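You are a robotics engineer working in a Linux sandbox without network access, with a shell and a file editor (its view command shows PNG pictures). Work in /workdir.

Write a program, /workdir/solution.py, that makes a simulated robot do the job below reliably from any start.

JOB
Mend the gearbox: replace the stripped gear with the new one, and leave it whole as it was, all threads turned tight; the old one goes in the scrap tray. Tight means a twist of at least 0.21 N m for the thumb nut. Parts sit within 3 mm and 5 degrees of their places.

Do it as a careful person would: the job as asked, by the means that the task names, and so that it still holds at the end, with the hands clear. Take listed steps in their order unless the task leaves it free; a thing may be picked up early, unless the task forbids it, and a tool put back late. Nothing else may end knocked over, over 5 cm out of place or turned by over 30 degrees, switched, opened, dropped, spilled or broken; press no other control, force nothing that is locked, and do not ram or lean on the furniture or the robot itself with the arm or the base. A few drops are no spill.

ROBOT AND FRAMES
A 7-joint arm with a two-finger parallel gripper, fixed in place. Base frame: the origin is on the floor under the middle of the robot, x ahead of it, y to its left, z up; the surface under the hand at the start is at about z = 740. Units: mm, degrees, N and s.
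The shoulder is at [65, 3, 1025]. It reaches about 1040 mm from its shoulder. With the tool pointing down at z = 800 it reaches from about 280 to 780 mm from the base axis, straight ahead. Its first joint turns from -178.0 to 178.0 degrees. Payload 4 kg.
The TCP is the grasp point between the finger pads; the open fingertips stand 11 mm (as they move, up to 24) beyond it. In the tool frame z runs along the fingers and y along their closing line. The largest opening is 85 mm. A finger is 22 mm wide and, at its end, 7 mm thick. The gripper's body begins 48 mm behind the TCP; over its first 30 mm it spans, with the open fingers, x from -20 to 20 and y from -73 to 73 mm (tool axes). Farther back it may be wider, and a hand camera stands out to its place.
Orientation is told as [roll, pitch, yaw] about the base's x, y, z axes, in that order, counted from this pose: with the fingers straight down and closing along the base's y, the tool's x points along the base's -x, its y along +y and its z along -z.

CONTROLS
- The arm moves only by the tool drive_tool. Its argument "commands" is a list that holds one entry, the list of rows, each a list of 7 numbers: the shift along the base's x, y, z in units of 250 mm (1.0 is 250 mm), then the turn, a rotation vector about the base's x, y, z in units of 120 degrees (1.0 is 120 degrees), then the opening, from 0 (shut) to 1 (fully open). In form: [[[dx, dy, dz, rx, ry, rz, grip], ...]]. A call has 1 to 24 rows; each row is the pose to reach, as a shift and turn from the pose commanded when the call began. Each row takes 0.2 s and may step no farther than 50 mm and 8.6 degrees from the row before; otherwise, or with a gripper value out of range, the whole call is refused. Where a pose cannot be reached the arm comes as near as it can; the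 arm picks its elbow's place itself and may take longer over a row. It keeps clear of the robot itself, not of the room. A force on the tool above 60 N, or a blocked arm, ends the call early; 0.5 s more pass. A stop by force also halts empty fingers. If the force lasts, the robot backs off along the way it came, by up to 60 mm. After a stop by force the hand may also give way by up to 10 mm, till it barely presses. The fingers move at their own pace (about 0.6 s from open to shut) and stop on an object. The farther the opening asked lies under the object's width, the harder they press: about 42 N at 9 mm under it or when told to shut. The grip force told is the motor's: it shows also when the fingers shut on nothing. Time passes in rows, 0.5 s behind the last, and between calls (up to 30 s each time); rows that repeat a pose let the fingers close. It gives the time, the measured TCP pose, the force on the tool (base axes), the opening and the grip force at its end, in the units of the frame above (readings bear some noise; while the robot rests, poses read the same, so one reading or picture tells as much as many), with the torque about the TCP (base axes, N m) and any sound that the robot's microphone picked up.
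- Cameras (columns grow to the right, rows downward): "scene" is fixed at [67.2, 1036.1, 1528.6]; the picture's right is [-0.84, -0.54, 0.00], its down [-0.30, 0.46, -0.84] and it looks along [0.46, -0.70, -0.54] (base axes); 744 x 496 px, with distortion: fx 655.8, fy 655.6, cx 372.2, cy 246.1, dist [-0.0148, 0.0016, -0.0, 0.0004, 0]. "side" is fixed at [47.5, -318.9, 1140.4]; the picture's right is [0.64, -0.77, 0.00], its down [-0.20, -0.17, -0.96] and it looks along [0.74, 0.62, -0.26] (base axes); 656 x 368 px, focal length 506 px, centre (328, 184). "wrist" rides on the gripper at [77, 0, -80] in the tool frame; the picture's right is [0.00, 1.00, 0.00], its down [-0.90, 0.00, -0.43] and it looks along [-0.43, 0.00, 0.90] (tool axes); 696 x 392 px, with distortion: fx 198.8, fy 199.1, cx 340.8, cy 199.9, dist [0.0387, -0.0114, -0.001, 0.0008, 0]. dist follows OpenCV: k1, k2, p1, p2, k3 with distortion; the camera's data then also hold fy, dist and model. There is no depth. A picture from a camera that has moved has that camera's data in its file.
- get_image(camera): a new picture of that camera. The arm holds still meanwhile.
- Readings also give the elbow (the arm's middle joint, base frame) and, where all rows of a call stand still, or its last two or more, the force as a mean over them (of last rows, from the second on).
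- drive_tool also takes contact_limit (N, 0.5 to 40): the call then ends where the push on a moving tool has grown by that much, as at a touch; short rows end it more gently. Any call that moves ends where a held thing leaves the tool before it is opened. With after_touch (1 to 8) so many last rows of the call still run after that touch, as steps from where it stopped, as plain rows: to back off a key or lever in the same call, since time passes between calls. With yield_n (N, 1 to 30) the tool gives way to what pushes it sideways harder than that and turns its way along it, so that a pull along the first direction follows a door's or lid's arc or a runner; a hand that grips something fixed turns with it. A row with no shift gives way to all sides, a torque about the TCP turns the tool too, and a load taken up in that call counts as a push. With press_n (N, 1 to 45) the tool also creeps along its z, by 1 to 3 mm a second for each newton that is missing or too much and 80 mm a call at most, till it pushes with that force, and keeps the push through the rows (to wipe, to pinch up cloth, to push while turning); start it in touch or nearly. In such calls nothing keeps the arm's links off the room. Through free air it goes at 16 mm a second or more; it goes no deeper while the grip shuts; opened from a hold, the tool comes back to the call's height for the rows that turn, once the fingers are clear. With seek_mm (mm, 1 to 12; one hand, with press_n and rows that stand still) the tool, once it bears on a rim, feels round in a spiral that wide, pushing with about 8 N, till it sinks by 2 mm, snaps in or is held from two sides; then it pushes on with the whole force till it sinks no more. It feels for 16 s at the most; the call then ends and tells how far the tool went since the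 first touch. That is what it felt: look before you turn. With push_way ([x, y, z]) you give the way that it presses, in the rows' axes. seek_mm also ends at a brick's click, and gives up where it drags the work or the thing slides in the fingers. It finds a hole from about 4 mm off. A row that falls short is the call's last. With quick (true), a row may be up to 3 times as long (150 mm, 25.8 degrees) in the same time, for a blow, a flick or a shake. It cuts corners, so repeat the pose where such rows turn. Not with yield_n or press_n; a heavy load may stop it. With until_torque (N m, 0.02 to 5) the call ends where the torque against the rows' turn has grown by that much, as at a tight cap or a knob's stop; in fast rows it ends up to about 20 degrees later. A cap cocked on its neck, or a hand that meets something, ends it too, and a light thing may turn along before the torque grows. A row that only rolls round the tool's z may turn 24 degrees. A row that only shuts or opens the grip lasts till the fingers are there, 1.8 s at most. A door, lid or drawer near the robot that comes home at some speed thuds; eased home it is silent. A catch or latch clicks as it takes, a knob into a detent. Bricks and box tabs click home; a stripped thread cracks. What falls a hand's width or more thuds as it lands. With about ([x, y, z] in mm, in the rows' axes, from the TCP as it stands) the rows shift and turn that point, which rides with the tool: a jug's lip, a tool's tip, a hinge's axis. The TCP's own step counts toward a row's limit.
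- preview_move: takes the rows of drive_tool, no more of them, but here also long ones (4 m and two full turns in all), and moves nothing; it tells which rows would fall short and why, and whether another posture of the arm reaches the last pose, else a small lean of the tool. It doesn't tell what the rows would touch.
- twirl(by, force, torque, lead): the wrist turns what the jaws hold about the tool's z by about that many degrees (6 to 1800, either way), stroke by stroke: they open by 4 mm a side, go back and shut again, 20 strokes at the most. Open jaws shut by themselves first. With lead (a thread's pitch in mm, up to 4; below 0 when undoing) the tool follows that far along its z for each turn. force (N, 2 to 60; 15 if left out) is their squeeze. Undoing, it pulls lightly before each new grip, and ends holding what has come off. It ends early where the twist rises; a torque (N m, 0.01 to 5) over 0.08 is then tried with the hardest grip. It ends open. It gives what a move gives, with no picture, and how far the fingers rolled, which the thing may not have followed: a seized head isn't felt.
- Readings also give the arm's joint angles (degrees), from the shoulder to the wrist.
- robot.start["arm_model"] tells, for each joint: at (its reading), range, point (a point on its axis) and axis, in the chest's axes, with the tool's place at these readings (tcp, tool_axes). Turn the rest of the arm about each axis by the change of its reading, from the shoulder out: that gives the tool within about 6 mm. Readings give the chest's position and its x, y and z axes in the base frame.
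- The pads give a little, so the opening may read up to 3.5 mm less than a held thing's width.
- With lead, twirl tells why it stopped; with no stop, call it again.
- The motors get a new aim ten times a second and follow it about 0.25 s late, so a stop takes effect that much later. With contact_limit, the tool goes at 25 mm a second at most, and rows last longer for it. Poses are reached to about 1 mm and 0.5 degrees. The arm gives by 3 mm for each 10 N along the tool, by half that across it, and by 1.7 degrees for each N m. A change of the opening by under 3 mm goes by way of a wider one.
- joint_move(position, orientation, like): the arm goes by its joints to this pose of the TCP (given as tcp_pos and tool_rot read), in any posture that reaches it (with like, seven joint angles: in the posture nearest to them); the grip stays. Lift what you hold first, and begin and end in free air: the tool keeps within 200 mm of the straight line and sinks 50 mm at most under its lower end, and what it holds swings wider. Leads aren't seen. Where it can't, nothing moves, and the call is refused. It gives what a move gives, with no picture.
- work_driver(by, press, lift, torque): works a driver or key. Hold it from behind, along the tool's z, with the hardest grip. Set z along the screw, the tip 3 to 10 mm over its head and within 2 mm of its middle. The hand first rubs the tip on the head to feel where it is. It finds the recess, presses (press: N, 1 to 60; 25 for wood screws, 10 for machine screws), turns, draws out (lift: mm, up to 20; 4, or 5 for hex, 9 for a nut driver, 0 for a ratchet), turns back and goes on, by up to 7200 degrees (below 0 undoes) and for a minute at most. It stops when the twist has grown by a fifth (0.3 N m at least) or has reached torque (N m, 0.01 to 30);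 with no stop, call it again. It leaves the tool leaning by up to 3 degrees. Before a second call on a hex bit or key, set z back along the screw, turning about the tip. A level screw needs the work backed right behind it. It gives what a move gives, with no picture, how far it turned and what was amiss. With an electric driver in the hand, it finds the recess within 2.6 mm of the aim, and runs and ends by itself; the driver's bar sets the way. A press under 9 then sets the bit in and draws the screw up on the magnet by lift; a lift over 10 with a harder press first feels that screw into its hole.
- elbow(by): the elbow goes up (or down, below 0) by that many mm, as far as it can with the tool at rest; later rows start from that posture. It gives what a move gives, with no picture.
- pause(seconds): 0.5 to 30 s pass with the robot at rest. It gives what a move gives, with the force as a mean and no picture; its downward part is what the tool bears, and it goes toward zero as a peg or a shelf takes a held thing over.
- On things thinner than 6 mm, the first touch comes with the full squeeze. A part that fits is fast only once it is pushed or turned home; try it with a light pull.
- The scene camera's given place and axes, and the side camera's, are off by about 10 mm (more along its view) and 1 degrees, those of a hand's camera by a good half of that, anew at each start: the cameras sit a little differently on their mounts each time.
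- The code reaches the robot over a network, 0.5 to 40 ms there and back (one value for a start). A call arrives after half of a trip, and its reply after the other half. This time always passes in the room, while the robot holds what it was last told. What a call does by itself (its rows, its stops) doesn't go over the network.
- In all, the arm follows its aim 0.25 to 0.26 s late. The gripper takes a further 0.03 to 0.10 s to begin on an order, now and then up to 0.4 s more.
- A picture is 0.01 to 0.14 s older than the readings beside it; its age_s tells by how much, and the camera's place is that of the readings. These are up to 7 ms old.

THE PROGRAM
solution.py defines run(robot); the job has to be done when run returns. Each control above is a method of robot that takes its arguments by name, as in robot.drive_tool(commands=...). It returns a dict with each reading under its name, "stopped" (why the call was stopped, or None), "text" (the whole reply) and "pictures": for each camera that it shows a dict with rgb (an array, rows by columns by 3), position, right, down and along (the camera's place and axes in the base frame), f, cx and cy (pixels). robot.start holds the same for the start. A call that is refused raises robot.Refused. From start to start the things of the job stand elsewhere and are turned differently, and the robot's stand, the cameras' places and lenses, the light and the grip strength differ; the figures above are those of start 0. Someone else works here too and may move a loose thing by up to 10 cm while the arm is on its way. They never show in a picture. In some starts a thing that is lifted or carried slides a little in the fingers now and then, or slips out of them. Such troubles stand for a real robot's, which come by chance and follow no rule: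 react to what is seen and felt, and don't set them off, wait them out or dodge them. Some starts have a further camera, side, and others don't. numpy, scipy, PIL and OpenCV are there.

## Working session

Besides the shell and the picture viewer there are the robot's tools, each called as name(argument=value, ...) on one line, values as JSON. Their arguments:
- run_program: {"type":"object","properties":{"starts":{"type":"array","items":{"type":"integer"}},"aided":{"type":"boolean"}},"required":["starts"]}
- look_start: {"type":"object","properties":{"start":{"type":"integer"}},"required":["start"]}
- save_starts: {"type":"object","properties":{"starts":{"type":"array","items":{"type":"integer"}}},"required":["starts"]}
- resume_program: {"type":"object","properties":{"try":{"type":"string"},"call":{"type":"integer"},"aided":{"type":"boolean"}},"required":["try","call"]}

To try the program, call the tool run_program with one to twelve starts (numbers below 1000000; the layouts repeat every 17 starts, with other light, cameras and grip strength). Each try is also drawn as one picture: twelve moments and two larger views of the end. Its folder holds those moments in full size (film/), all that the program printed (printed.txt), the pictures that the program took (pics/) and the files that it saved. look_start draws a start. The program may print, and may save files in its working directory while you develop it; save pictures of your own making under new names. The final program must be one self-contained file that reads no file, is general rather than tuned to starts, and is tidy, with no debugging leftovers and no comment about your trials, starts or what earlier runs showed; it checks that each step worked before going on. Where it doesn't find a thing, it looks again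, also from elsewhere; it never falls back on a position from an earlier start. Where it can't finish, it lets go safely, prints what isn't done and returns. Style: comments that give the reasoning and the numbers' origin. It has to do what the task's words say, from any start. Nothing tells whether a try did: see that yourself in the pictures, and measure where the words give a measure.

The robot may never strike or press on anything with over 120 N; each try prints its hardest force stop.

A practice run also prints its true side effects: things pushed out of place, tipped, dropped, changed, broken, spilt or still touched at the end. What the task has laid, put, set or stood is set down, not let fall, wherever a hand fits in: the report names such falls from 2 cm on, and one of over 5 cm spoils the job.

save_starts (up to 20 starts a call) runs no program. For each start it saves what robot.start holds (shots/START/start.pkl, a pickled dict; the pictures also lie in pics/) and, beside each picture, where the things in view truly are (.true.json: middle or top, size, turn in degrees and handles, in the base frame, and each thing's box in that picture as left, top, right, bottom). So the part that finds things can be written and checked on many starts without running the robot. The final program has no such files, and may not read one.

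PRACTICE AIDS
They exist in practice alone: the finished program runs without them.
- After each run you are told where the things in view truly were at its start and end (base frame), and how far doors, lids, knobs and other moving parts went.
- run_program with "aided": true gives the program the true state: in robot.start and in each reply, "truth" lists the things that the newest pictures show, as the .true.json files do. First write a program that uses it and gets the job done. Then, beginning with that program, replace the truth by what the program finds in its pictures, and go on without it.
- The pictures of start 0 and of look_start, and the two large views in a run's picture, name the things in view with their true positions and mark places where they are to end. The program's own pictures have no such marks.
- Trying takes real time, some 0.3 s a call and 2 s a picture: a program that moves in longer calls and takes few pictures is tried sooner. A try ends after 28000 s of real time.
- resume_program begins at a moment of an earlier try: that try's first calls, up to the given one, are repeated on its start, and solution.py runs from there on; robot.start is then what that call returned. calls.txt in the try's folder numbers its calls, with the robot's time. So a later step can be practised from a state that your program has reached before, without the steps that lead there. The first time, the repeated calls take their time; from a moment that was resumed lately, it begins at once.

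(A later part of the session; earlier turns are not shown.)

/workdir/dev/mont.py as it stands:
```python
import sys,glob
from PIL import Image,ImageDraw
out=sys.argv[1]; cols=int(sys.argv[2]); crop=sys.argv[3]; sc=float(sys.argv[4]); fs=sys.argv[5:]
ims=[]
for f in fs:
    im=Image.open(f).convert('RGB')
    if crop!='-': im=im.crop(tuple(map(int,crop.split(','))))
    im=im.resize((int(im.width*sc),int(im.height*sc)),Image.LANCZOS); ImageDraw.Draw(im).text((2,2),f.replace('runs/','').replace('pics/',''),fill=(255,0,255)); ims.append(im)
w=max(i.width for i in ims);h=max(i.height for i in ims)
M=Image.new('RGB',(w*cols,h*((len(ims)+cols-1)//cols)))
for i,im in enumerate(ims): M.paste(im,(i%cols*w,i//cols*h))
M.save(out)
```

```bash
cd /workdir; cat > dev/short.sh <<'E'
sed -E "s/\['(mean|stopped).*//; s/the force on the tool changed by as much as was asked; the commanded pose now lies on the row's line, as far along as the tool got/TOUCH/; s/drive_tool //; s/None //; s/\[\]//; s/\{\} //; s/'contact_limit'/cl/; s/, /,/g; s/; the commanded pose is now the measured one//" $1
E
sh dev/short.sh runs/004_start10/printed.txt | sed -n '1,14p;27,42p;62,125p' | cut -c1-190
```

```text
1 joint_move {'position': [np.float64(580.0),np.float64(10.0),930],'orientation': [0,0,-90],'like': [np.float64(1.1017061152063747),40,0,75,0,65,90]} t 11.9 [580.0,9.7,929.9] [0.0,0.0,-90.2]
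[-1.0,34.2,-3.3,81.0,2.0,64.9,87.3]
3 t 14.0 [639.8,-76.4,859.5] [0.0,0.1,-90.0] F [-0.2,0.1,-0.6] T [0.03,0.02,0.01] gap 42.6 0.0 j7 96.0 
5 t 15.5 [639.9,-75.4,828.1] [0.0,0.1,-90.0] F [0.0,1.0,-0.9] T [-0.02,0.0,0.0] gap 42.6 0.1 j7 95.7 
6 t 16.2 [640.7,-76.6,826.8] [0.0,0.1,-90.0] F [0.5,0.4,-0.7] T [0.0,0.0,0.02] gap 42.6 0.0 j7 95.8 
7 t 21.4 [640.2,-75.9,826.7] [-0.3,-0.2,6.4] F [-0.8,-0.5,0.5] T [0.01,0.02,-0.01] gap 39.5 0.1 j7 -128.2 
8 t 22.1 [640.3,-76.2,827.7] [0.2,-0.3,6.4] F [-1.0,0.0,-0.2] T [0.01,0.04,-0.02] gap 39.5 0.0 j7 -128.0 
9 t 27.3 [640.2,-76.7,829.5] [0.3,-0.4,-57.1] F [-2.7,-0.2,1.9] T [-0.05,0.11,-0.01] gap 29.5 35.4 j7 97.8 
10 t 32.2 [640.8,-75.7,827.7] [0.3,0.0,36.6] F [0.3,0.2,0.0] T [0.03,-0.03,-0.02] gap 39.5 0.2 j7 -105.3 
11 t 33.0 [639.7,-76.3,828.2] [0.2,0.0,36.5] F [-0.7,1.1,0.6] T [-0.02,-0.02,-0.04] gap 39.5 0.0 j7 -105.2 
12 t 37.8 [639.4,-75.6,828.7] [0.0,-0.3,-50.0] F [-0.2,2.2,0.5] T [0.02,0.05,-0.01] gap 27.7 15.9 j7 105.6 
13 t 42.8 [639.9,-75.3,828.6] [0.0,0.0,36.2] F [-0.7,0.2,-0.2] T [0.0,0.04,0.03] gap 40.4 0.0 j7 -102.0 
14 t 43.5 [639.9,-77.4,828.8] [0.0,-0.1,36.2] F [0.8,0.3,-0.2] T [-0.02,-0.02,-0.01] gap 40.4 0.1 j7 -101.8 
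15 t 48.2 [639.4,-75.7,830.5] [0.2,0.1,-53.6] F [-1.2,3.1,3.1] T [0.04,0.06,-0.01] gap 27.6 13.4 j7 99.5 
28 {cl: 4} t 91.0 [639.5,-75.9,834.4] [0.3,0.0,-52.9] F [0.7,1.8,0.2] T [0.01,-0.01,0.05] gap 27.6 13.9 stopped in row 2: TOUCH j7 103.0 ["stopped in row 2: the force on the tool changed by 
29 t 91.7 [639.5,-76.0,834.4] [0.3,0.1,-52.9] F [-1.9,2.4,1.2] T [0.01,0.01,0.0] gap 27.6 14.2 j7 103.1 
30 t 96.6 [640.3,-77.2,834.3] [-0.1,0.0,35.4] F [-0.1,-0.5,0.2] T [0.0,0.01,-0.01] gap 40.5 0.0 j7 -105.6 
31 t 97.3 [639.7,-76.2,833.5] [0.0,0.0,35.7] F [0.3,0.0,0.5] T [0.0,0.0,0.0] gap 40.5 0.1 j7 -105.5 
32 t 102.1 [639.6,-75.9,834.5] [0.3,0.0,-50.7] F [0.4,-0.6,1.6] T [-0.01,0.0,0.01] gap 27.8 13.3 j7 102.9 
33 {cl: 4} t 103.0 [639.4,-75.8,837.4] [0.2,0.0,-50.9] F [-1.2,-0.4,-1.2] T [0.02,0.02,0.02] gap 27.8 13.1 j7 102.9 
34 t 103.7 [641.3,-76.6,865.3] [0.3,0.1,-50.9] F [-0.2,0.9,-0.7] T [0.01,0.01,0.0] gap 27.8 13.8 j7 104.5 
   TRUE [('thumb nut',[640.0,96.0,808.0],-90.0,0),('thumb nut',[641.0,-77.0,846.0],-73.0,0)]
36 t 105.7 [545.6,114.4,865.4] [0.2,-0.4,-89.0] F [0.4,0.6,-0.1] T [0.01,0.02,0.01] gap 24.3 0.1 stopped in row 6: the held thing left the tool j7 41.6 
37 t 106.8 [545.9,114.6,781.6] [-0.5,0.0,-90.2] F [0.4,-0.5,0.1] T [-0.01,-0.02,0.01] gap 24.3 0.1 j7 37.1 
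38 {cl: 3} t 108.5 [545.0,114.7,775.5] [-0.4,0.1,-90.2] F [-0.7,-0.2,-0.1] T [0.0,-0.01,-0.02] gap 23.3 0.0 stopped in row 5: TOUCH j7 36.0 ["stopped in row 5: the force on the tool changed 
39 t 109.4 [544.9,114.7,775.5] [-0.4,0.1,-90.2] F [-0.9,0.6,-0.1] T [0.02,0.0,0.01] gap 43.5 0.0 j7 36.0 
40 t 110.7 [545.3,114.4,861.6] [-0.1,0.1,-90.1] F [0.0,0.2,0.2] T [-0.01,0.0,0.02] gap 43.5 0.1 j7 41.4 
187.40398597717285
41 t 111.8 [638.8,97.4,858.0] [-0.2,0.2,-90.1] F [-0.1,1.0,-0.3] T [-0.03,-0.02,-0.01] gap 41.6 0.2 j7 52.3 
43 t 112.7 [641.5,94.8,828.8] [0.0,0.0,-89.7] F [0.3,-0.1,-0.2] T [0.0,0.02,0.04] gap 41.6 0.1 j7 51.9 
63 t 178.6 [639.3,95.7,832.0] [0.3,0.0,54.5] F [0.6,-0.1,-0.4] T [-0.02,-0.04,0.03] gap 40.4 0.1 j7 -100.4 
64 t 179.3 [640.1,95.3,833.4] [-0.1,-0.2,54.5] F [-0.2,0.2,-0.5] T [0.02,0.0,-0.04] gap 40.4 0.0 j7 -100.2 
65 t 184.1 [639.8,96.0,834.6] [-0.1,0.2,-36.9] F [-3.6,-0.3,4.8] T [-0.04,0.01,-0.03] gap 27.5 14.0 j7 103.0 
66 {cl: 4} t 185.4 [639.9,96.0,834.6] [-0.1,0.3,-37.0] F [-0.8,-0.2,0.4] T [0.02,0.0,0.01] gap 27.5 14.6 stopped in row 2: TOUCH j7 103.0 ["stopped in row 2: the force on the tool changed by
67 t 186.1 [639.9,96.0,834.6] [-0.1,0.3,-37.0] F [-1.4,0.0,1.7] T [-0.01,0.0,-0.01] gap 27.5 14.0 j7 103.0 
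68 t 190.9 [640.1,96.2,833.2] [-0.1,-0.1,51.5] F [0.1,0.6,-1.0] T [-0.04,-0.04,-0.01] gap 40.4 0.1 j7 -105.7 
69 t 191.7 [640.1,94.7,834.0] [0.0,-0.1,51.8] F [0.0,0.0,0.1] T [0.01,0.02,0.02] gap 40.4 0.1 j7 -105.5 
70 t 196.5 [639.5,96.2,835.2] [0.0,0.0,-34.4] F [-3.7,0.9,0.9] T [0.02,0.03,0.0] gap 27.4 14.2 j7 101.2 
71 {cl: 4} t 197.7 [639.5,96.2,835.2] [0.0,0.1,-34.4] F [-1.4,0.3,0.6] T [0.01,-0.01,0.04] gap 27.4 13.9 stopped in row 2: TOUCH j7 101.3 ["stopped in row 2: the force on the tool changed by
72 t 198.5 [639.5,96.2,835.2] [0.0,0.1,-34.7] F [-4.0,1.5,1.9] T [-0.02,0.08,-0.02] gap 27.4 14.1 j7 101.0 
73 t 203.2 [640.4,95.4,835.3] [0.0,0.0,55.9] F [0.5,1.0,0.4] T [-0.04,0.01,-0.01] gap 40.5 0.1 j7 -101.6 
74 t 203.9 [640.3,95.8,834.8] [0.1,0.0,56.2] F [-0.8,-0.6,-0.1] T [0.04,0.02,0.01] gap 40.5 0.1 j7 -101.4 
75 t 208.8 [639.9,96.0,835.1] [0.1,0.0,-33.9] F [-0.5,0.0,0.4] T [0.03,0.05,-0.05] gap 27.6 14.4 j7 106.3 
76 {cl: 4} t 209.7 [640.0,95.8,838.4] [0.1,-0.1,-34.1] F [0.2,0.2,0.1] T [-0.01,0.0,0.02] gap 27.6 13.7 j7 106.3 
77 t 210.4 [640.0,95.5,865.9] [0.1,0.0,-34.2] F [0.6,-0.2,-0.2] T [0.0,0.03,0.02] gap 27.6 13.9 j7 107.5 
   TRUE [('thumb nut',[640.0,96.0,846.0],168.0,0),('thumb nut',[556.0,39.0,758.0],-84.0,0)]
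79 t 212.5 [545.9,165.2,864.6] [-0.1,0.0,-90.1] F [0.4,-0.1,-0.4] T [-0.05,0.03,0.0] gap 27.6 14.3 j7 43.0 
80 t 213.7 [544.2,166.1,781.9] [-0.2,0.0,-90.1] F [-1.0,0.6,0.3] T [0.03,0.01,0.02] gap 27.6 14.1 j7 39.1 
81 {cl: 3} t 215.0 [544.3,166.1,778.5] [-0.2,0.0,-90.1] F [-1.2,-1.0,0.5] T [0.0,0.01,-0.01] gap 27.6 13.2 stopped in row 4: TOUCH j7 39.0 ["stopped in row 4: the force on the tool changed b
82 t 215.9 [544.3,166.1,778.5] [-0.2,0.0,-90.1] F [0.3,-0.6,0.7] T [0.0,0.0,-0.02] gap 44.5 0.1 j7 39.0 
83 t 217.2 [544.6,165.3,861.6] [0.1,0.0,-90.0] F [-0.3,-0.2,-0.6] T [-0.01,0.01,0.03] gap 44.5 0.0 j7 43.5 
369.1066370010376
84 t 218.7 [639.9,17.6,859.0] [-0.1,0.2,-90.0] F [-0.5,-0.3,-0.4] T [-0.02,-0.02,-0.03] gap 50.5 0.1 j7 64.3 
85 t 219.6 [640.7,17.1,813.9] [0.0,0.0,-90.0] F [0.1,0.6,0.9] T [0.01,-0.02,0.03] gap 50.5 0.0 j7 62.8 
86 t 220.3 [639.6,18.8,814.7] [0.1,0.0,-90.0] F [0.0,-0.4,0.4] T [0.01,0.01,0.01] gap 50.5 0.1 j7 62.6 
87 t 221.7 [639.6,18.6,814.8] [0.1,0.0,-90.0] F [0.6,0.0,-0.6] T [-0.04,-0.03,0.04] gap 36.0 35.5 j7 62.6 
89 {cl: 10} t 223.4 [640.0,18.1,840.1] [0.1,0.0,-90.0] F [0.1,0.0,-2.0] T [-0.01,-0.03,0.06] gap 36.0 36.2 j7 63.7 
   TRUE [('gearbox cover',[640.0,10.0,828.0],-90.0,0),('large gear',[640.0,-15.0,788.0],-90.0,0),('small gear',[640.0,26.0,788.0],-90.0,0)]
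91 t 224.1 [640.5,17.7,864.9] [0.0,0.1,-90.1] F [0.5,0.0,-1.9] T [0.01,-0.03,-0.02] gap 36.0 35.6 j7 64.8 
92 t 226.1 [553.6,-226.2,865.5] [0.1,-0.1,-89.9] F [-0.2,0.2,-1.1] T [-0.05,0.03,0.0] gap 36.0 35.7 j7 87.1 
93 t 227.2 [555.8,-227.8,784.8] [-0.1,-0.2,-90.0] F [0.1,0.2,-1.6] T [0.06,-0.03,0.0] gap 36.0 35.3 j7 84.0 
94 {cl: 3} t 228.5 [555.9,-226.7,780.7] [-0.1,-0.2,-90.0] F [0.4,0.7,-0.1] T [-0.08,-0.03,0.03] gap 36.0 35.5 stopped in row 4: TOUCH j7 83.8 ["stopped in row 4: the force on the tool change
95 t 229.4 [555.9,-226.7,780.7] [-0.1,-0.2,-90.0] F [0.7,-0.6,-0.2] T [0.02,0.01,0.04] gap 50.6 0.1 j7 83.7 
96 t 230.3 [555.0,-228.7,860.1] [0.0,-0.2,-90.0] F [-0.9,0.4,-1.2] T [-0.01,-0.01,0.0] gap 50.6 0.1 j7 87.7 
   TRUE [('gearbox cover',[556.0,-235.0,768.0],-90.0,0)]
98 t 232.3 [640.9,11.3,828.5] [-0.1,-0.2,-90.0] F [0.4,0.1,0.4] T [0.01,0.03,-0.01] gap 85.3 0.2 j7 64.5 
100 t 233.2 [639.8,-60.4,850.1] [0.2,0.5,-89.9] F [0.2,1.6,0.6] T [-0.07,-0.03,0.04] gap 85.3 0.1 j7 72.2 
102 t 234.1 [639.6,9.5,850.3] [-0.1,0.1,-90.1] F [0.0,-1.2,-0.2] T [0.03,0.03,0.0] gap 85.3 0.0 j7 65.3 
103 t 235.3 [640.1,26.2,860.7] [-0.1,0.3,-90.1] F [0.4,-0.3,-1.2] T [0.04,0.02,0.0] gap 44.3 0.0 j7 64.2 
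104 t 236.3 [640.7,27.9,806.3] [0.1,0.1,-89.6] F [1.1,-0.6,1.1] T [0.02,0.02,0.02] gap 44.3 0.0 j7 62.1 
105 t 237.0 [638.8,25.8,807.1] [0.1,0.2,-90.1] F [-0.2,0.7,-0.2] T [-0.02,-0.06,0.01] gap 44.3 0.1 j7 61.8 
106 t 238.8 [639.7,26.0,807.5] [0.1,-0.2,-90.1] F [0.3,0.3,-0.1] T [0.04,-0.01,0.03] gap 29.1 35.5 j7 61.6 
108 {cl: 10} t 240.7 [638.8,24.2,841.9] [0.2,-0.1,-90.1] F [-0.5,-0.2,-0.8] T [0.01,0.04,0.05] gap 29.1 35.5 j7 63.1 
   TRUE [('large gear',[640.0,-15.0,788.0],-90.0,0),('small gear',[639.0,25.0,823.0],-90.0,0),('stripped gear',[640.0,26.0,776.0],-90.0,0)]
110 t 241.5 [638.3,24.0,861.9] [0.1,-0.1,-90.2] F [0.3,-0.1,-0.7] T [0.01,0.03,-0.02] gap 29.1 36.1 j7 63.9 
111 t 242.6 [546.2,49.5,863.8] [0.3,-0.2,-90.1] F [0.3,-1.1,0.1] T [0.02,0.02,-0.01] gap 29.1 35.5 j7 54.5 
112 t 243.7 [545.7,52.4,789.3] [-0.1,0.0,-90.0] F [-6.4,-0.3,14.9] T [-0.12,0.06,-0.06] gap 29.1 35.9 j7 50.7 
113 {cl: 3} t 244.7 [545.7,51.9,789.4] [-0.1,0.1,-90.0] F [-0.4,-0.5,1.7] T [0.01,-0.03,-0.04] gap 29.1 35.5 stopped in row 3: TOUCH j7 50.8 ["stopped in row 3: the force on the tool changed
114 t 245.6 [545.1,51.1,789.0] [-0.1,0.1,-90.0] F [0.4,-0.6,-1.0] T [0.04,-0.05,-0.02] gap 44.5 0.0 j7 50.8 
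115 t 246.5 [544.6,49.9,860.7] [-0.1,0.1,-90.1] F [-0.5,-0.8,-0.7] T [0.02,-0.02,0.01] gap 44.5 0.0 j7 55.3 
117 t 247.7 [638.9,-16.0,858.3] [-0.4,0.3,-90.0] F [-0.5,0.1,-1.0] T [-0.02,-0.03,0.0] gap 67.0 0.1 j7 68.7 
118 t 248.6 [641.1,-15.3,806.3] [0.1,-0.5,-90.0] F [-0.2,0.3,1.2] T [-0.05,0.06,-0.01] gap 67.0 0.1 j7 65.7 
119 t 249.3 [639.7,-15.2,803.7] [0.1,0.0,-90.0] F [-0.1,0.3,-0.3] T [-0.02,0.02,0.02] gap 67.0 0.1 j7 65.9 
120 t 250.7 [639.9,-15.3,803.9] [0.1,0.1,-90.1] F [0.0,0.1,0.2] T [0.02,0.0,-0.01] gap 51.8 35.9 j7 65.9 
122 {cl: 10} t 252.7 [639.8,-14.7,838.5] [0.1,0.1,-90.1] F [0.4,-0.3,0.0] T [-0.03,-0.01,-0.01] gap 51.8 35.6 j7 67.2 
   TRUE [('large gear',[640.0,-15.0,823.0],-90.0,0),('small gear',[541.0,53.0,767.0],-104.0,46),('stripped gear',[640.0,26.0,776.0],-90.0,0)]
124 t 253.4 [638.2,-14.2,857.5] [0.1,0.1,-90.1] F [0.0,-0.1,-1.0] T [0.01,0.02,-0.01] gap 51.8 35.5 j7 67.8 
125 t 254.5 [546.3,-20.4,865.0] [0.2,0.0,-90.1] F [-0.1,0.1,-0.8] T [0.03,0.01,0.02] gap 51.8 35.7 j7 63.0 
126 t 255.6 [545.9,-20.3,778.5] [-0.1,0.1,-89.6] F [-0.5,0.7,-0.8] T [-0.02,-0.01,-0.01] gap 51.8 35.8 j7 58.8 
127 {cl: 3} t 257.1 [544.6,-20.1,773.4] [-0.1,0.1,-89.6] F [-1.3,-0.8,0.7] T [0.04,-0.02,-0.02] gap 51.8 36.0 stopped in row 5: TOUCH j7 58.4 ["stopped in row 5: the force on the tool change
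128 t 258.0 [544.6,-20.1,773.4] [-0.1,0.1,-89.6] F [-0.7,0.7,0.2] T [-0.01,0.04,-0.03] gap 66.9 0.1 j7 58.4 
129 t 259.9 [544.9,-20.8,858.3] [-0.1,0.1,-89.6] F [0.1,-0.8,0.5] T [0.02,0.01,0.0] gap 66.9 0.0 j7 63.8 
131 t 261.8 [639.2,25.7,861.6] [0.1,0.2,-90.1] F [0.7,-1.0,0.1] T [-0.02,-0.01,-0.03] gap 58.7 0.2 j7 64.6 
132 t 262.8 [639.9,25.6,792.7] [-0.2,-0.3,-90.1] F [0.2,-1.1,0.3] T [0.02,-0.01,0.0] gap 58.7 0.0 j7 61.7 
```

```bash
cd /workdir; python3 dev/mont.py pics/a.png 4 210,40,480,320 1.7 $(ls runs/004_start2/pics/*wrist.png | tail -n 20)
```

```text
(no output)
```

View /workdir/pics/a.png

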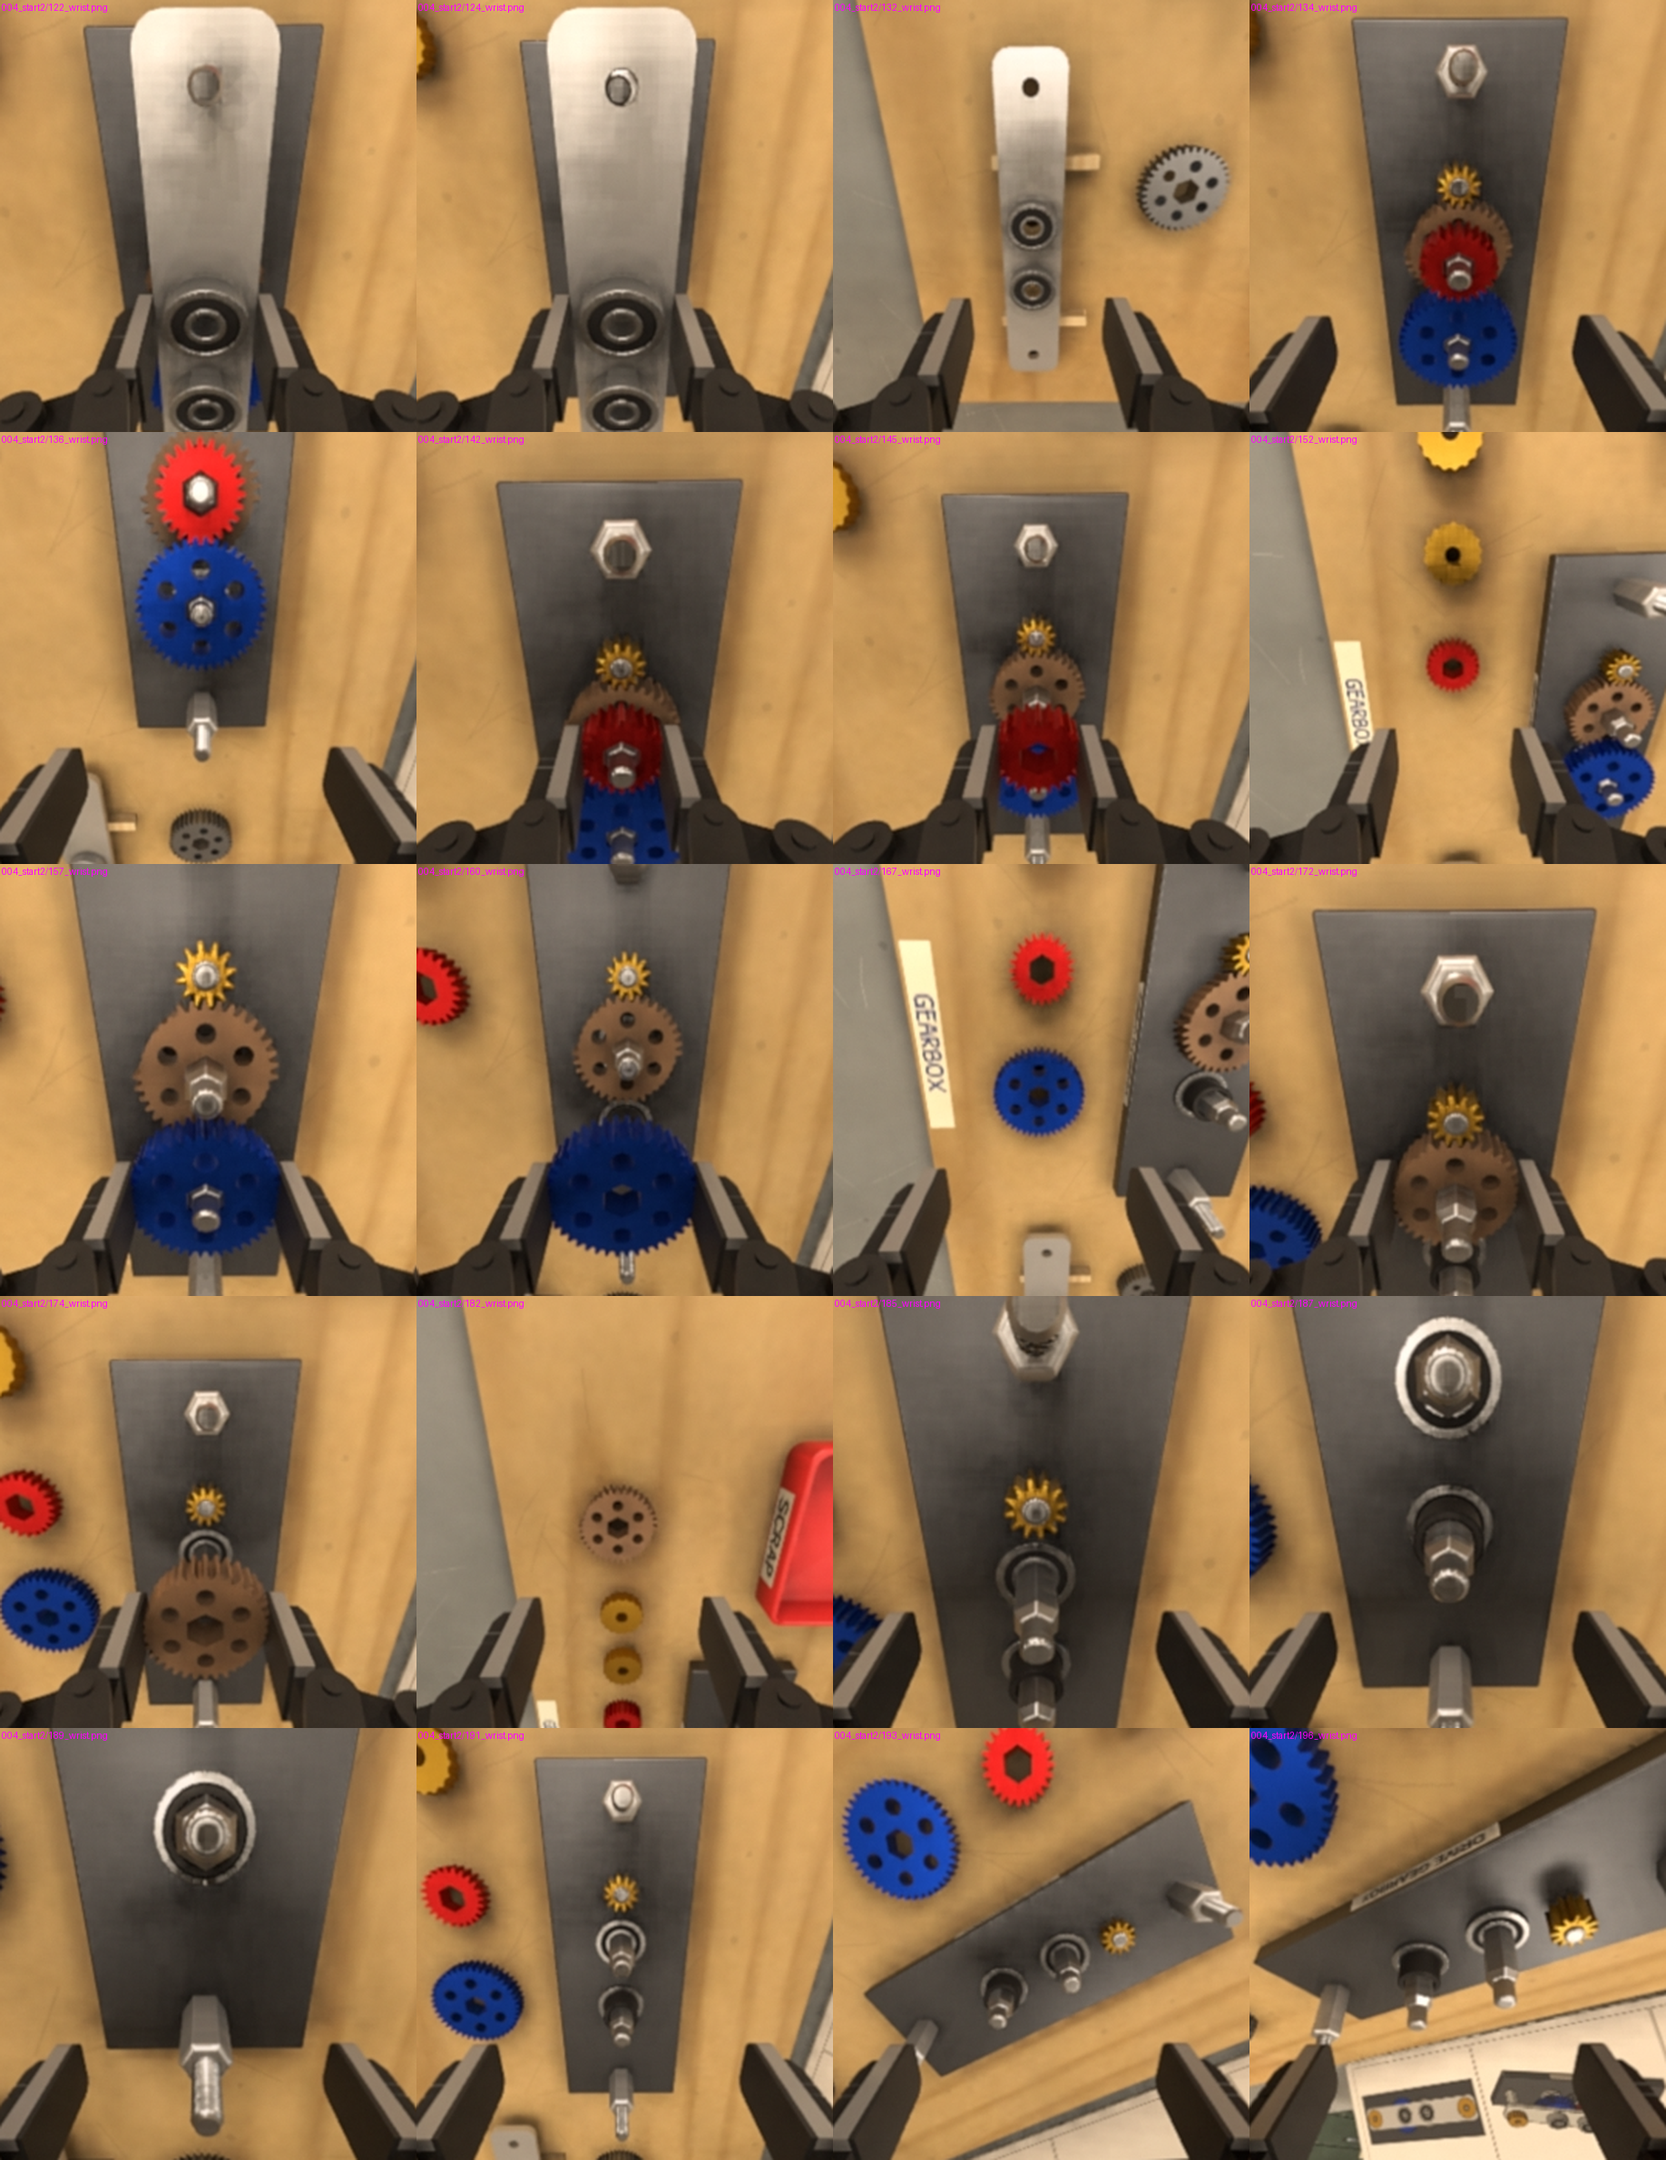

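```bash
cd /workdir; sed -i 's/s\/\\\[.(mean|stopped).\*\/\//s\/\\[.(mean|stopped).*\/\//' dev/short.sh; sh dev/short.sh runs/004_start10/printed.txt | sed -n '126,132p' | cut -c1-190; sh dev/short.sh runs/004_start2/printed.txt | grep -A1 "cl: 4" | cut -c1-150 | head -30; ls runs/004_start10/pics/*wrist.png | tr '\n' ' ' | sed 's/runs.004_start10.pics.//g'
```

```text
133 t 263.6 [640.3,26.1,792.9] [0.0,0.1,-89.7] F [-0.4,0.4,0.6] T [-0.01,-0.02,-0.01] gap 58.7 0.0 j7 62.3 
134 t 265.0 [640.2,26.3,793.2] [-0.3,0.1,-89.7] F [-3.0,-0.5,0.9] T [0.01,-0.05,-0.03] gap 44.4 36.0 j7 62.5 
136 {cl: 10} t 267.3 [641.3,26.8,837.4] [-0.2,0.1,-89.7] F [-0.9,0.0,-1.4] T [-0.01,0.01,-0.01] gap 44.4 35.4 j7 64.1 
   TRUE [('large gear',[545.0,-20.0,758.0],-90.0,0),('small gear',[541.0,53.0,767.0],-104.0,46),('stripped gear',[641.0,27.0,820.0],-90.0,0)]
138 t 269.3 [640.9,26.1,856.2] [-0.2,0.1,-89.7] F [0.4,0.4,-0.9] T [-0.02,-0.01,0.0] gap 0.0 28.0 stopped in row 1: the held thing left the tool j7 64.9 
139 t 270.0 [639.9,28.6,856.1] [-0.2,0.3,-89.5] F [0.0,1.9,0.1] T [-0.19,-0.05,0.01] gap 0.0 28.2 stopped in row 1: the held thing left the tool j7 64.9 
140 t 272.4 [544.9,228.3,782.6] [0.2,-0.1,-90.3] F [-0.3,0.0,0.6] T [0.02,-0.02,-0.02] gap 0.0 28.6 j7 35.8 
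28 {cl: 4} t 82.3 [640.2,-176.5,834.5] [0.0,-0.2,-57.2] F [0.6,-0.4,-1.0] T [-0.02,0.01,0.01] gap 27.7 14.7 stopped in row 2: TOUCH j7 108.0 
29 t 83.0 [640.3,-176.5,834.5] [0.0,-0.2,-57.2] F [-1.8,-1.0,2.1] T [-0.05,0.04,-0.01] gap 27.7 14.7 j7 108.0 
--
33 {cl: 4} t 94.8 [640.7,-176.7,837.2] [0.4,0.0,-61.1] F [-4.2,1.5,-0.4] T [0.08,0.08,0.01] gap 27.4 14.2 stopped in row 2: TOUCH j7 107.4 
34 t 95.7 [640.5,-177.0,835.3] [0.4,-0.1,-61.4] F [0.0,-0.5,-0.2] T [0.0,0.0,-0.01] gap 27.4 14.1 j7 107.0 
--
38 {cl: 4} t 107.6 [640.5,-177.7,839.0] [-0.1,0.1,-57.5] F [0.1,0.0,0.1] T [0.01,-0.01,-0.01] gap 27.6 13.7 j7 110.3 
39 t 108.3 [641.6,-175.4,866.5] [-0.1,0.2,-57.4] F [0.9,0.6,-0.5] T [-0.03,0.04,-0.01] gap 27.6 13.4 j7 111.4 
--
71 {cl: 4} t 189.5 [639.3,-3.6,834.5] [0.4,0.1,-45.1] F [-1.3,0.3,0.2] T [-0.05,0.03,0.02] gap 27.4 15.3 stopped in row 2: TOUCH j7 99.6 
72 t 190.2 [639.3,-3.6,834.5] [0.3,0.1,-45.5] F [-2.0,2.3,0.8] T [-0.03,0.09,0.03] gap 27.4 14.2 j7 99.4 
--
76 {cl: 4} t 201.4 [639.7,-3.7,835.6] [-0.2,0.0,-47.6] F [0.4,0.4,0.1] T [0.01,-0.04,0.02] gap 27.8 12.8 stopped in row 2: TOUCH j7 99.4 
77 t 202.1 [639.7,-3.7,835.6] [-0.1,0.0,-47.7] F [0.7,2.4,1.6] T [0.0,-0.03,0.0] gap 27.8 12.3 j7 99.4 
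--
81 {cl: 4} t 213.2 [639.9,-3.9,837.0] [0.1,-0.1,-43.5] F [1.4,-2.4,-1.7] T [-0.04,-0.01,-0.02] gap 28.1 12.9 j7 101.7 
82 t 213.9 [637.4,-4.4,865.8] [0.2,0.0,-43.5] F [0.5,-0.1,-1.0] T [-0.02,-0.01,-0.02] gap 28.1 13.2 j7 102.9 
000_wrist.png 003_wrist.png 005_wrist.png 050_wrist.png 058_wrist.png 103_wrist.png 114_wrist.png 116_wrist.png 124_wrist.png 126_wrist.png 128_wrist.png 134_wrist.png 137_wrist.png 144_wrist.png 149_wrist.png 151_wrist.png 159_wrist.png 164_wrist.png 166_wrist.png 174_wrist.png 177_wrist.png 179_wrist.png 181_wrist.png 183_wrist.png 186_wrist.png 188_wrist.png 
```

View /workdir/runs/004_start10/film.png

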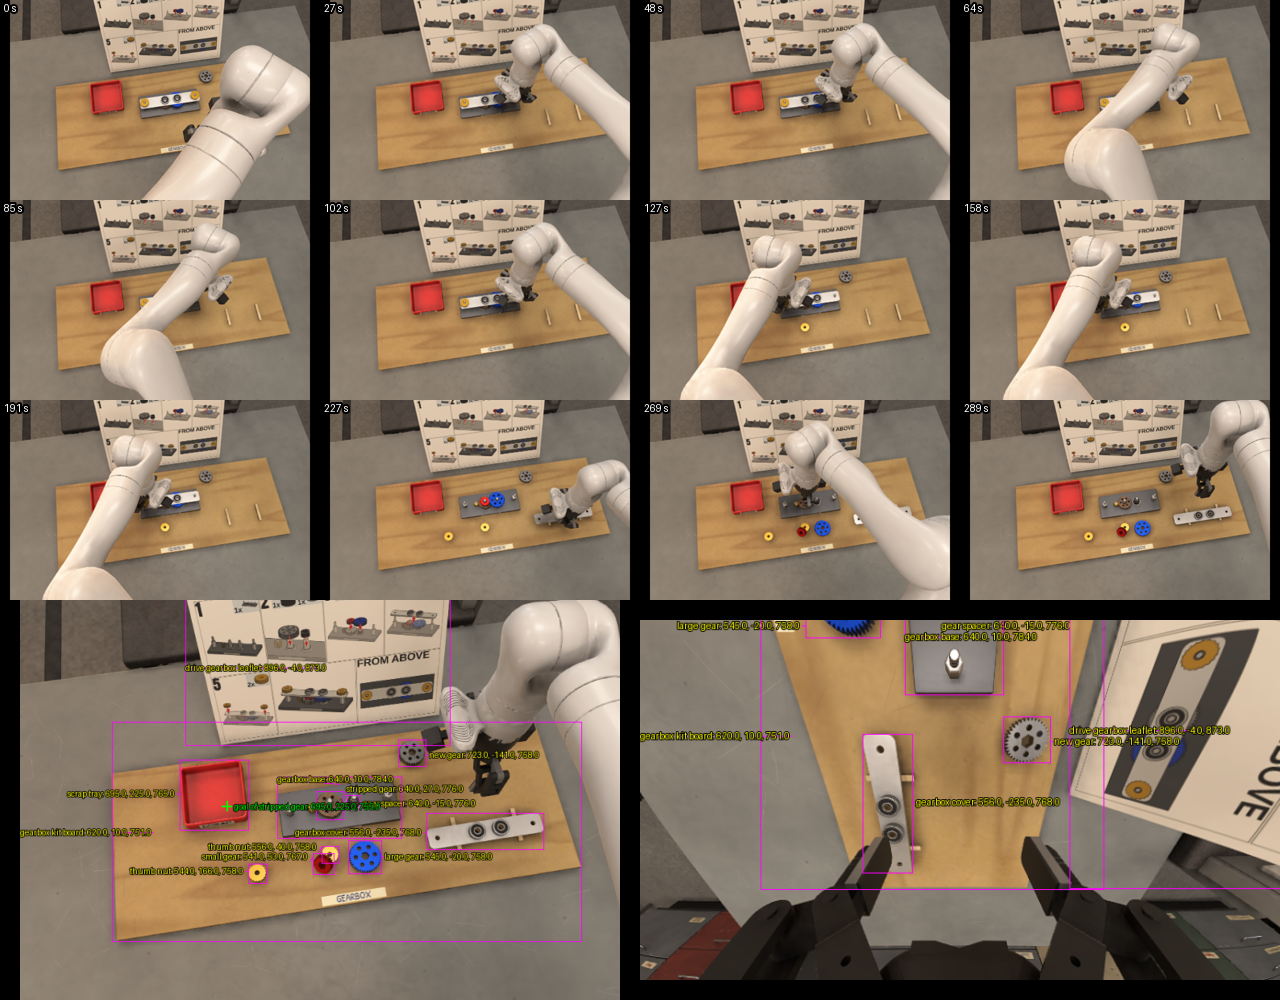

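```bash
cd /workdir; cat > dev/lib1.py <<'E'
import numpy as np, pickle, time
from scipy.spatial.transform import Rotation as Rot
LOG=[]
def E(rpy): return Rot.from_euler('xyz',rpy,degrees=True)
class Arm:
    def __init__(s,robot):
        s.robot=robot; s.r=robot.start; s.v=True
        if 'tcp_pos' not in s.r: s.r=robot.pause(seconds=0.5)
        s.grip=min(1,s.r['finger_gap']/85) if s.r['finger_force']<2 else 0; s.sync()
    def sync(s): s.cp=s.pos; s.cr=s.rot; s.n=1
    @property
    def pos(s): return np.array(s.r['tcp_pos'],float)
    @property
    def rot(s): return E(s.r['tool_rot'])
    def say(s,tag):
        r=s.r; print(len(LOG),tag,'t',r.get('clock'),r.get('tcp_pos'),r.get('tool_rot'),'F',r.get('mean force',r.get('force')),'T',r.get('ft_torque'),'gap',r.get('finger_gap'),r.get('finger_force'),'j7',r['joint angles'][6],[l[:150] for l in r['text'].split('\n') if l.split(':')[0] not in ('clock','tcp_pos','tool_rot','force','ft_torque','finger_gap','finger_force','joint angles','elbow','chest position','chest axes','mean force',"joints allow a turn about the tool's z of") and 'as was asked' not in l],'STOP' if r['stopped'] else '')
    def call(s,name,**k):
        s.r=getattr(s.robot,name)(**k); LOG.append((name,k,s.r))
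        if name!='drive_tool': s.sync()
        if s.v: s.say(name)
        return s.r
    def move(s,p=None,rpy=None,gap=None,step=40,hold=0,**k):
        d=np.zeros(3) if p is None else np.array(p,float)-s.cp
        rv=np.zeros(3) if rpy is None else (E(rpy)*s.cr.inv()).as_rotvec(degrees=True)
        return s.by(d,rv,gap,step,hold,**k)
    def by(s,d,rv=(0,0,0),gap=None,step=40,hold=0,astep=8,**k):
        d=np.array(d,float); rv=np.array(rv,float)
        if gap is not None: s.grip=float(np.clip(gap/85,0,1))
        n=int(max(1,np.ceil(np.linalg.norm(d)/step),np.ceil(np.linalg.norm(rv)/astep)))
        done=0
        while done<n:
            m=min(24-hold,n-done)
            rows=[[*(d*i/n/250),*(rv*i/n/120),s.grip] for i in range(1,m+1)]
            done+=m
            if done==n: rows+= [rows[-1]]*hold
            r=s.call('drive_tool',commands=[[[float(x) for x in q] for q in rows]],**k)
            s.cp=s.cp+d*m/n; s.cr=Rot.from_rotvec(rv*m/n,degrees=True)*s.cr
            if r['stopped'] or 'press_n' in k or 'yield_n' in k or 'out of reach' in r['text']: s.sync(); break
            elif np.linalg.norm(r['force'])<2.5 and np.linalg.norm(d)>0:
                s.n=min(s.n+1,6); s.cp=s.cp+(s.pos-s.cp)/s.n; s.cr=Rot.from_rotvec((s.rot*s.cr.inv()).as_rotvec()/s.n)*s.cr
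        return r
    def pic(s,c='wrist'):
        r=s.robot.get_image(camera=c); LOG.append(('get_image',{'camera':c,'pose':(s.r['tcp_pos'],s.r['tool_rot']),'gap':s.r['finger_gap']},r)); return r
def save(name='log.pkl'): pickle.dump(LOG,open(name,'wb'))
def find(r,name): return [o for o in r['truth'] if o['name']==name]
def show(r,*names):
    print('   TRUE',[(o['name'],o['centre'],o['yaw'],o['tilt']) for n in names for o in find(r,n)])
def tip(gap): return float(np.interp(gap,[0,30,45,55,85],[24,23,21,19.5,11]))
def pick(a,xy,ztip,w,yaw=-90,sq=0):
    z=ztip+tip(w)
    a.move((*xy,860),(0,0,yaw),gap=w+14); a.move((*xy,z),(0,0,yaw)); a.by((0,0,0),gap=sq)
def put(a,xy,ztip,w,yaw=-90):
    z=ztip+tip(w)
    a.move((*xy,865),(0,0,yaw)); a.move((*xy,z+6),(0,0,yaw)); a.by((0,0,-10),step=2,contact_limit=3); a.by((0,0,0),gap=w+14); a.move((*xy,860))
E
cat > dev/e4.py <<'E'
def run(robot):
    a=Arm(robot); a.v=False
    c=np.array([640.,-90])
    try:
        for amp in (0.02,0.3,2):
            P=[]
            for i in range(6):
                a.by((0,0,amp*(-1)**i)); P.append(a.pos-(0,0,amp*(1-i%2)))
            print(amp,np.round(P-np.mean(P,0),1).tolist())
        def trial(name,xy,w,ztop,zend,tests):
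            for dx,dy,da in tests:
                a.move((xy[0]+dx,xy[1]+dy,ztop),(0,0,-90+da)); a.move((xy[0]+dx,xy[1]+dy,zend-5),step=4,contact_limit=10); a.say(f'{name} {dx} {dy} {da} short {a.pos[2]-zend:.1f}')
                if (dx,dy,da)!=tests[-1]: a.move((*a.cp[:2],ztop),step=15)
            show(a.pic(),name)
        pick(a,(639,-301),753.5,45,yaw=-100); a.say('got'); z=a.pos[2]+18; a.move((639,-301,860)); show(a.pic(),'new gear'); a.move((640,-74,860),(0,0,-90))
        trial('new gear',c+(0,16),45,z+42,z,[(0,0,0),(1,0,0),(2,0,0),(3.5,0,0),(0,-2,0),(0,0,2.5),(0,0,5),(0,0,10),(0,0,20),(0,0,30),(0,0,-5),(0,0,0.01)])
        a.by((0,0,0),gap=58); a.move((640,-74,860))
        pick(a,(546,-118),753.5,53); a.say('got'); z=a.pos[2]+30.5; a.move((546,-118,860)); a.move((640,-115.5,860))
        trial('large gear',c+(0,-25.5),53,z+30,z,[(0,0,0),(1.5,0,0),(0,0,5),(0,0,10),(0,0,0.01)])
        a.by((0,0,0),gap=66); a.move((640,-115.5,860))
        pick(a,(547,-49),753.5,30); a.say('got'); z=a.pos[2]+30.5; a.move((547,-49,860)); a.move((640,-74,860))
        trial('small gear',c+(0,16),30,z+30,z,[(0,0,0),(0,0,4),(0,0,7.5),(0,0,0.01)])
        a.by((0,0,0),gap=44); a.move((640,-74,860)); show(a.pic(),'new gear','large gear','small gear')
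        pick(a,(552,-326),757,36); a.say('got'); z=a.pos[2]+35; a.move((552,-326,860)); a.move((640,-82,860))
        trial('gearbox cover',c+(0,8),36,z+25,z,[(0,0,0),(1,0,0),(2,0,0),(3,0,0),(0,2,0),(0,0,1),(0,0,0.01)])
        a.by((0,0,0),gap=50); a.move((640,-82,860)); show(a.pic(),'gearbox cover')
        pick(a,(547,15),755,30); a.say('got'); z=a.pos[2]+65; a.move((547,15,860)); a.move((640,-4,860))
        trial('thumb nut',c+(0,86),30,z+5,z-6,[(0,0,0),(1,0,0),(2,0,0),(3,0,0),(0,0,0.01)])
        a.v=True
        a.by((0,0,0),(0,0,-120),astep=23.5,press_n=4,until_torque=0.15); show(a.pic(),'thumb nut')
        for i in range(12):
            a.v=False
            a.by((0,0,0),gap=40); a.by((0,0,0),(0,0,240),astep=23.5); a.move((640,-4,a.cp[2]),(0,0,30)); a.by((0,0,0),gap=24)
            a.v=True
            r=a.by((0,0,0),(0,0,-240),astep=23.5,until_torque=0.15)
            a.cp[2]+=0; 
            if i%3==0: show(a.pic(),'thumb nut')
            if r['stopped']: break
            a.v=False; a.by((0,0,-0.83))
        a.by((0,0,0),gap=40); a.move((640,-4,827),(0,0,-60)); a.by((0,0,0),gap=0)
        for i in range(8):
            a.by((0,0,0),(0,0,-6),astep=3,hold=2)
        a.by((0,0,0),gap=44); a.move((640,-4,860),(0,0,-90)); show(a.pic(),'thumb nut')
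    finally: save()
E
cat dev/lib1.py dev/e4.py > solution.py
```

```text
(no output)
```

resume_program(try="004_start2", call=163, aided=true)

```text
start 2: the program ran to its end; ended at 594 s after 232 calls; force stops 0; side effects: none; picture: runs/005_start2/film.png
truly, at the start (base frame, mm): new gear middle [639.0, -301.0, 758.0], turned -100.0 degrees; small gear middle [640.0, -74.0, 788.0], turned -90.0 degrees; large gear middle [640.0, -116.0, 788.0], turned -90.0 degrees; gearbox cover middle [640.0, -90.0, 803.0], turned -90.0 degrees; thumb nut middle [640.0, -4.0, 808.0], turned -90.0 degrees; thumb nut middle [640.0, -176.0, 808.0], turned -90.0 degrees; stripped gear middle [640.0, -74.0, 776.0], turned -90.0 degrees; scrap tray top [695.0, 125.0, 755.0], turned -90.0 degrees; scrap tray middle [695.0, 125.0, 765.0], turned -90.0 degrees; gearbox base middle [640.0, -90.0, 784.0], turned -90.0 degrees; gearbox kit board middle [620.0, -90.0, 751.0], turned -90.0 degrees
truly, at the end (base frame, mm): new gear middle [639.0, -73.0, 776.0], turned -90.0 degrees; small gear middle [639.0, -73.0, 788.0], turned -89.0 degrees; large gear middle [640.0, -115.0, 788.0], turned -90.0 degrees; gearbox cover middle [639.0, -90.0, 803.0], turned -89.0 degrees; thumb nut middle [547.0, 66.0, 758.0], turned 112.0 degrees; thumb nut middle [639.0, -4.0, 808.0], turned 109.0 degrees; stripped gear middle [544.0, 132.0, 758.0], turned -90.0 degrees; scrap tray top [695.0, 125.0, 755.0], turned -90.0 degrees; gearbox base middle [640.0, -90.0, 784.0], turned -89.0 degrees; gearbox kit board middle [620.0, -90.0, 751.0], turned -90.0 degrees; scrap tray middle [695.0, 125.0, 765.0], turned -90.0 degrees; drive gearbox leaflet middle [885.0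, -116.0, 873.0], turned -91.0 degrees
.0, 758.0], 112.0, 0), ('thumb nut', [638.0, -4.0, 809.0], -53.0, 0)]
205 drive_tool t 555.2 [639.6, -4.7, 824.6] [-0.1, -0.1, 149.8] F [-2.8, -1.7, 0.0] T [0.17, -0.05, 0.0] gap 27.7 15.2 j7 2.1 [] 
211 drive_tool t 568.5 [638.5, -3.8, 824.7] [-0.1, -0.2, 149.9] F [-6.9, 0.3, 1.0] T [0.1, 0.12, 0.03] gap 27.7 14.7 j7 -0.9 [] 
217 drive_tool t 578.7 [639.4, -6.2, 824.5] [-0.1, -0.2, -69.1] F [0.3, 0.0, -0.3] T [-0.13, 0.05, -0.11] gap 27.9 15.1 j7 97.4 ['stopped in row 6: the torque grew by the amount asked; the commanded pose is now the measured one'] STOP
   TRUE [('thumb nut', [546.0, 66.0, 758.0], 112.0, 0), ('thumb nut', [639.0, -4.0, 808.0], 132.0, 0)]
219 drive_tool t 579.6 [639.4, -6.3, 824.4] [-0.1, 0.0, -68.5] F [-0.08, 0.1, 0.18] T [0.0, 0.03, 0.01] gap 40.1 0.2 j7 97.9 [] 
220 drive_tool t 580.6 [640.1, -5.1, 827.1] [0.2, 0.2, -59.7] F [-0.9, 0.4, -0.6] T [0.01, 0.0, -0.02] gap 40.1 0.1 j7 105.6 [] 
221 drive_tool t 581.5 [639.4, -5.3, 827.2] [0.0, 0.2, -59.7] F [-1.78, -0.44, 0.39] T [-0.04, 0.0, 0.02] gap 29.3 34.4 j7 105.6 [] 
222 drive_tool t 582.8 [639.8, -6.3, 827.3] [-0.1, 0.1, -65.8] F [-2.87, -2.59, 0.93] T [0.01, 0.01, -0.05] gap 28.4 34.7 j7 100.4 [] 
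223 drive_tool t 584.1 [639.5, -6.3, 827.3] [-0.1, -0.1, -71.4] F [-2.85, -3.35, 1.17] T [-0.04, 0.05, 0.1] gap 28.2 34.5 j7 95.4 [] 
224 drive_tool t 585.4 [639.4, -6.4, 827.2] [-0.3, 0.1, -77.3] F [-3.8, -3.52, 1.24] T [0.11, -0.14, 0.1] gap 27.6 34.8 j7 90.6 [] 
225 drive_tool t 586.8 [638.8, -6.4, 826.9] [-0.1, -0.1, -83.1] F [-3.0, -2.85, 1.52] T [-0.15, -0.05, 0.22] gap 27.6 34.6 j7 85.5 [] 
226 drive_tool t 588.1 [638.6, -6.3, 826.9] [-0.2, 0.0, -88.8] F [-2.89, -2.75, 1.21] T [-0.05, -0.18, 0.43] gap 27.9 34.9 j7 80.6 [] 
227 drive_tool t 589.4 [638.4, -6.2, 826.9] [-0.3, 0.1, -94.7] F [-3.26, -3.41, 1.21] T [-0.13, -0.05, 0.56] gap 27.9 35.5 j7 75.7 [] 
228 drive_tool t 590.7 [638.6, -4.8, 826.9] [-0.2, -0.2, -100.7] F [-3.94, -2.44, 1.22] T [-0.08, -0.03, 0.45] gap 28.6 34.7 j7 70.3 [] 
229 drive_tool t 592.0 [638.7, -3.6, 826.8] [-0.2, 0.2, -107.0] F [-2.98, -0.51, 0.59] T [0.04, 0.12, 0.27] gap 29.6 34.8 j7 65.1 [] 
230 drive_tool t 593.0 [639.6, -3.7, 826.7] [0.0, 0.2, -107.6] F [-1.11, -0.17, 0.38] T [-0.01, 0.02, -0.01] gap 44.4 0.1 j7 64.5 [] 
231 drive_tool t 594.1 [640.0, -3.8, 860.7] [0.2, 0.2, -89.8] F [-0.4, 0.7, -0.4] T [0.01, -0.03, 0.0] gap 44.4 0.1 j7 80.2 [] 
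   TRUE [('thumb nut', [547.0, 66.0, 758.0], 112.0, 0), ('thumb nut', [639.0, -4.0, 808.0], 109.0, 0)]
```

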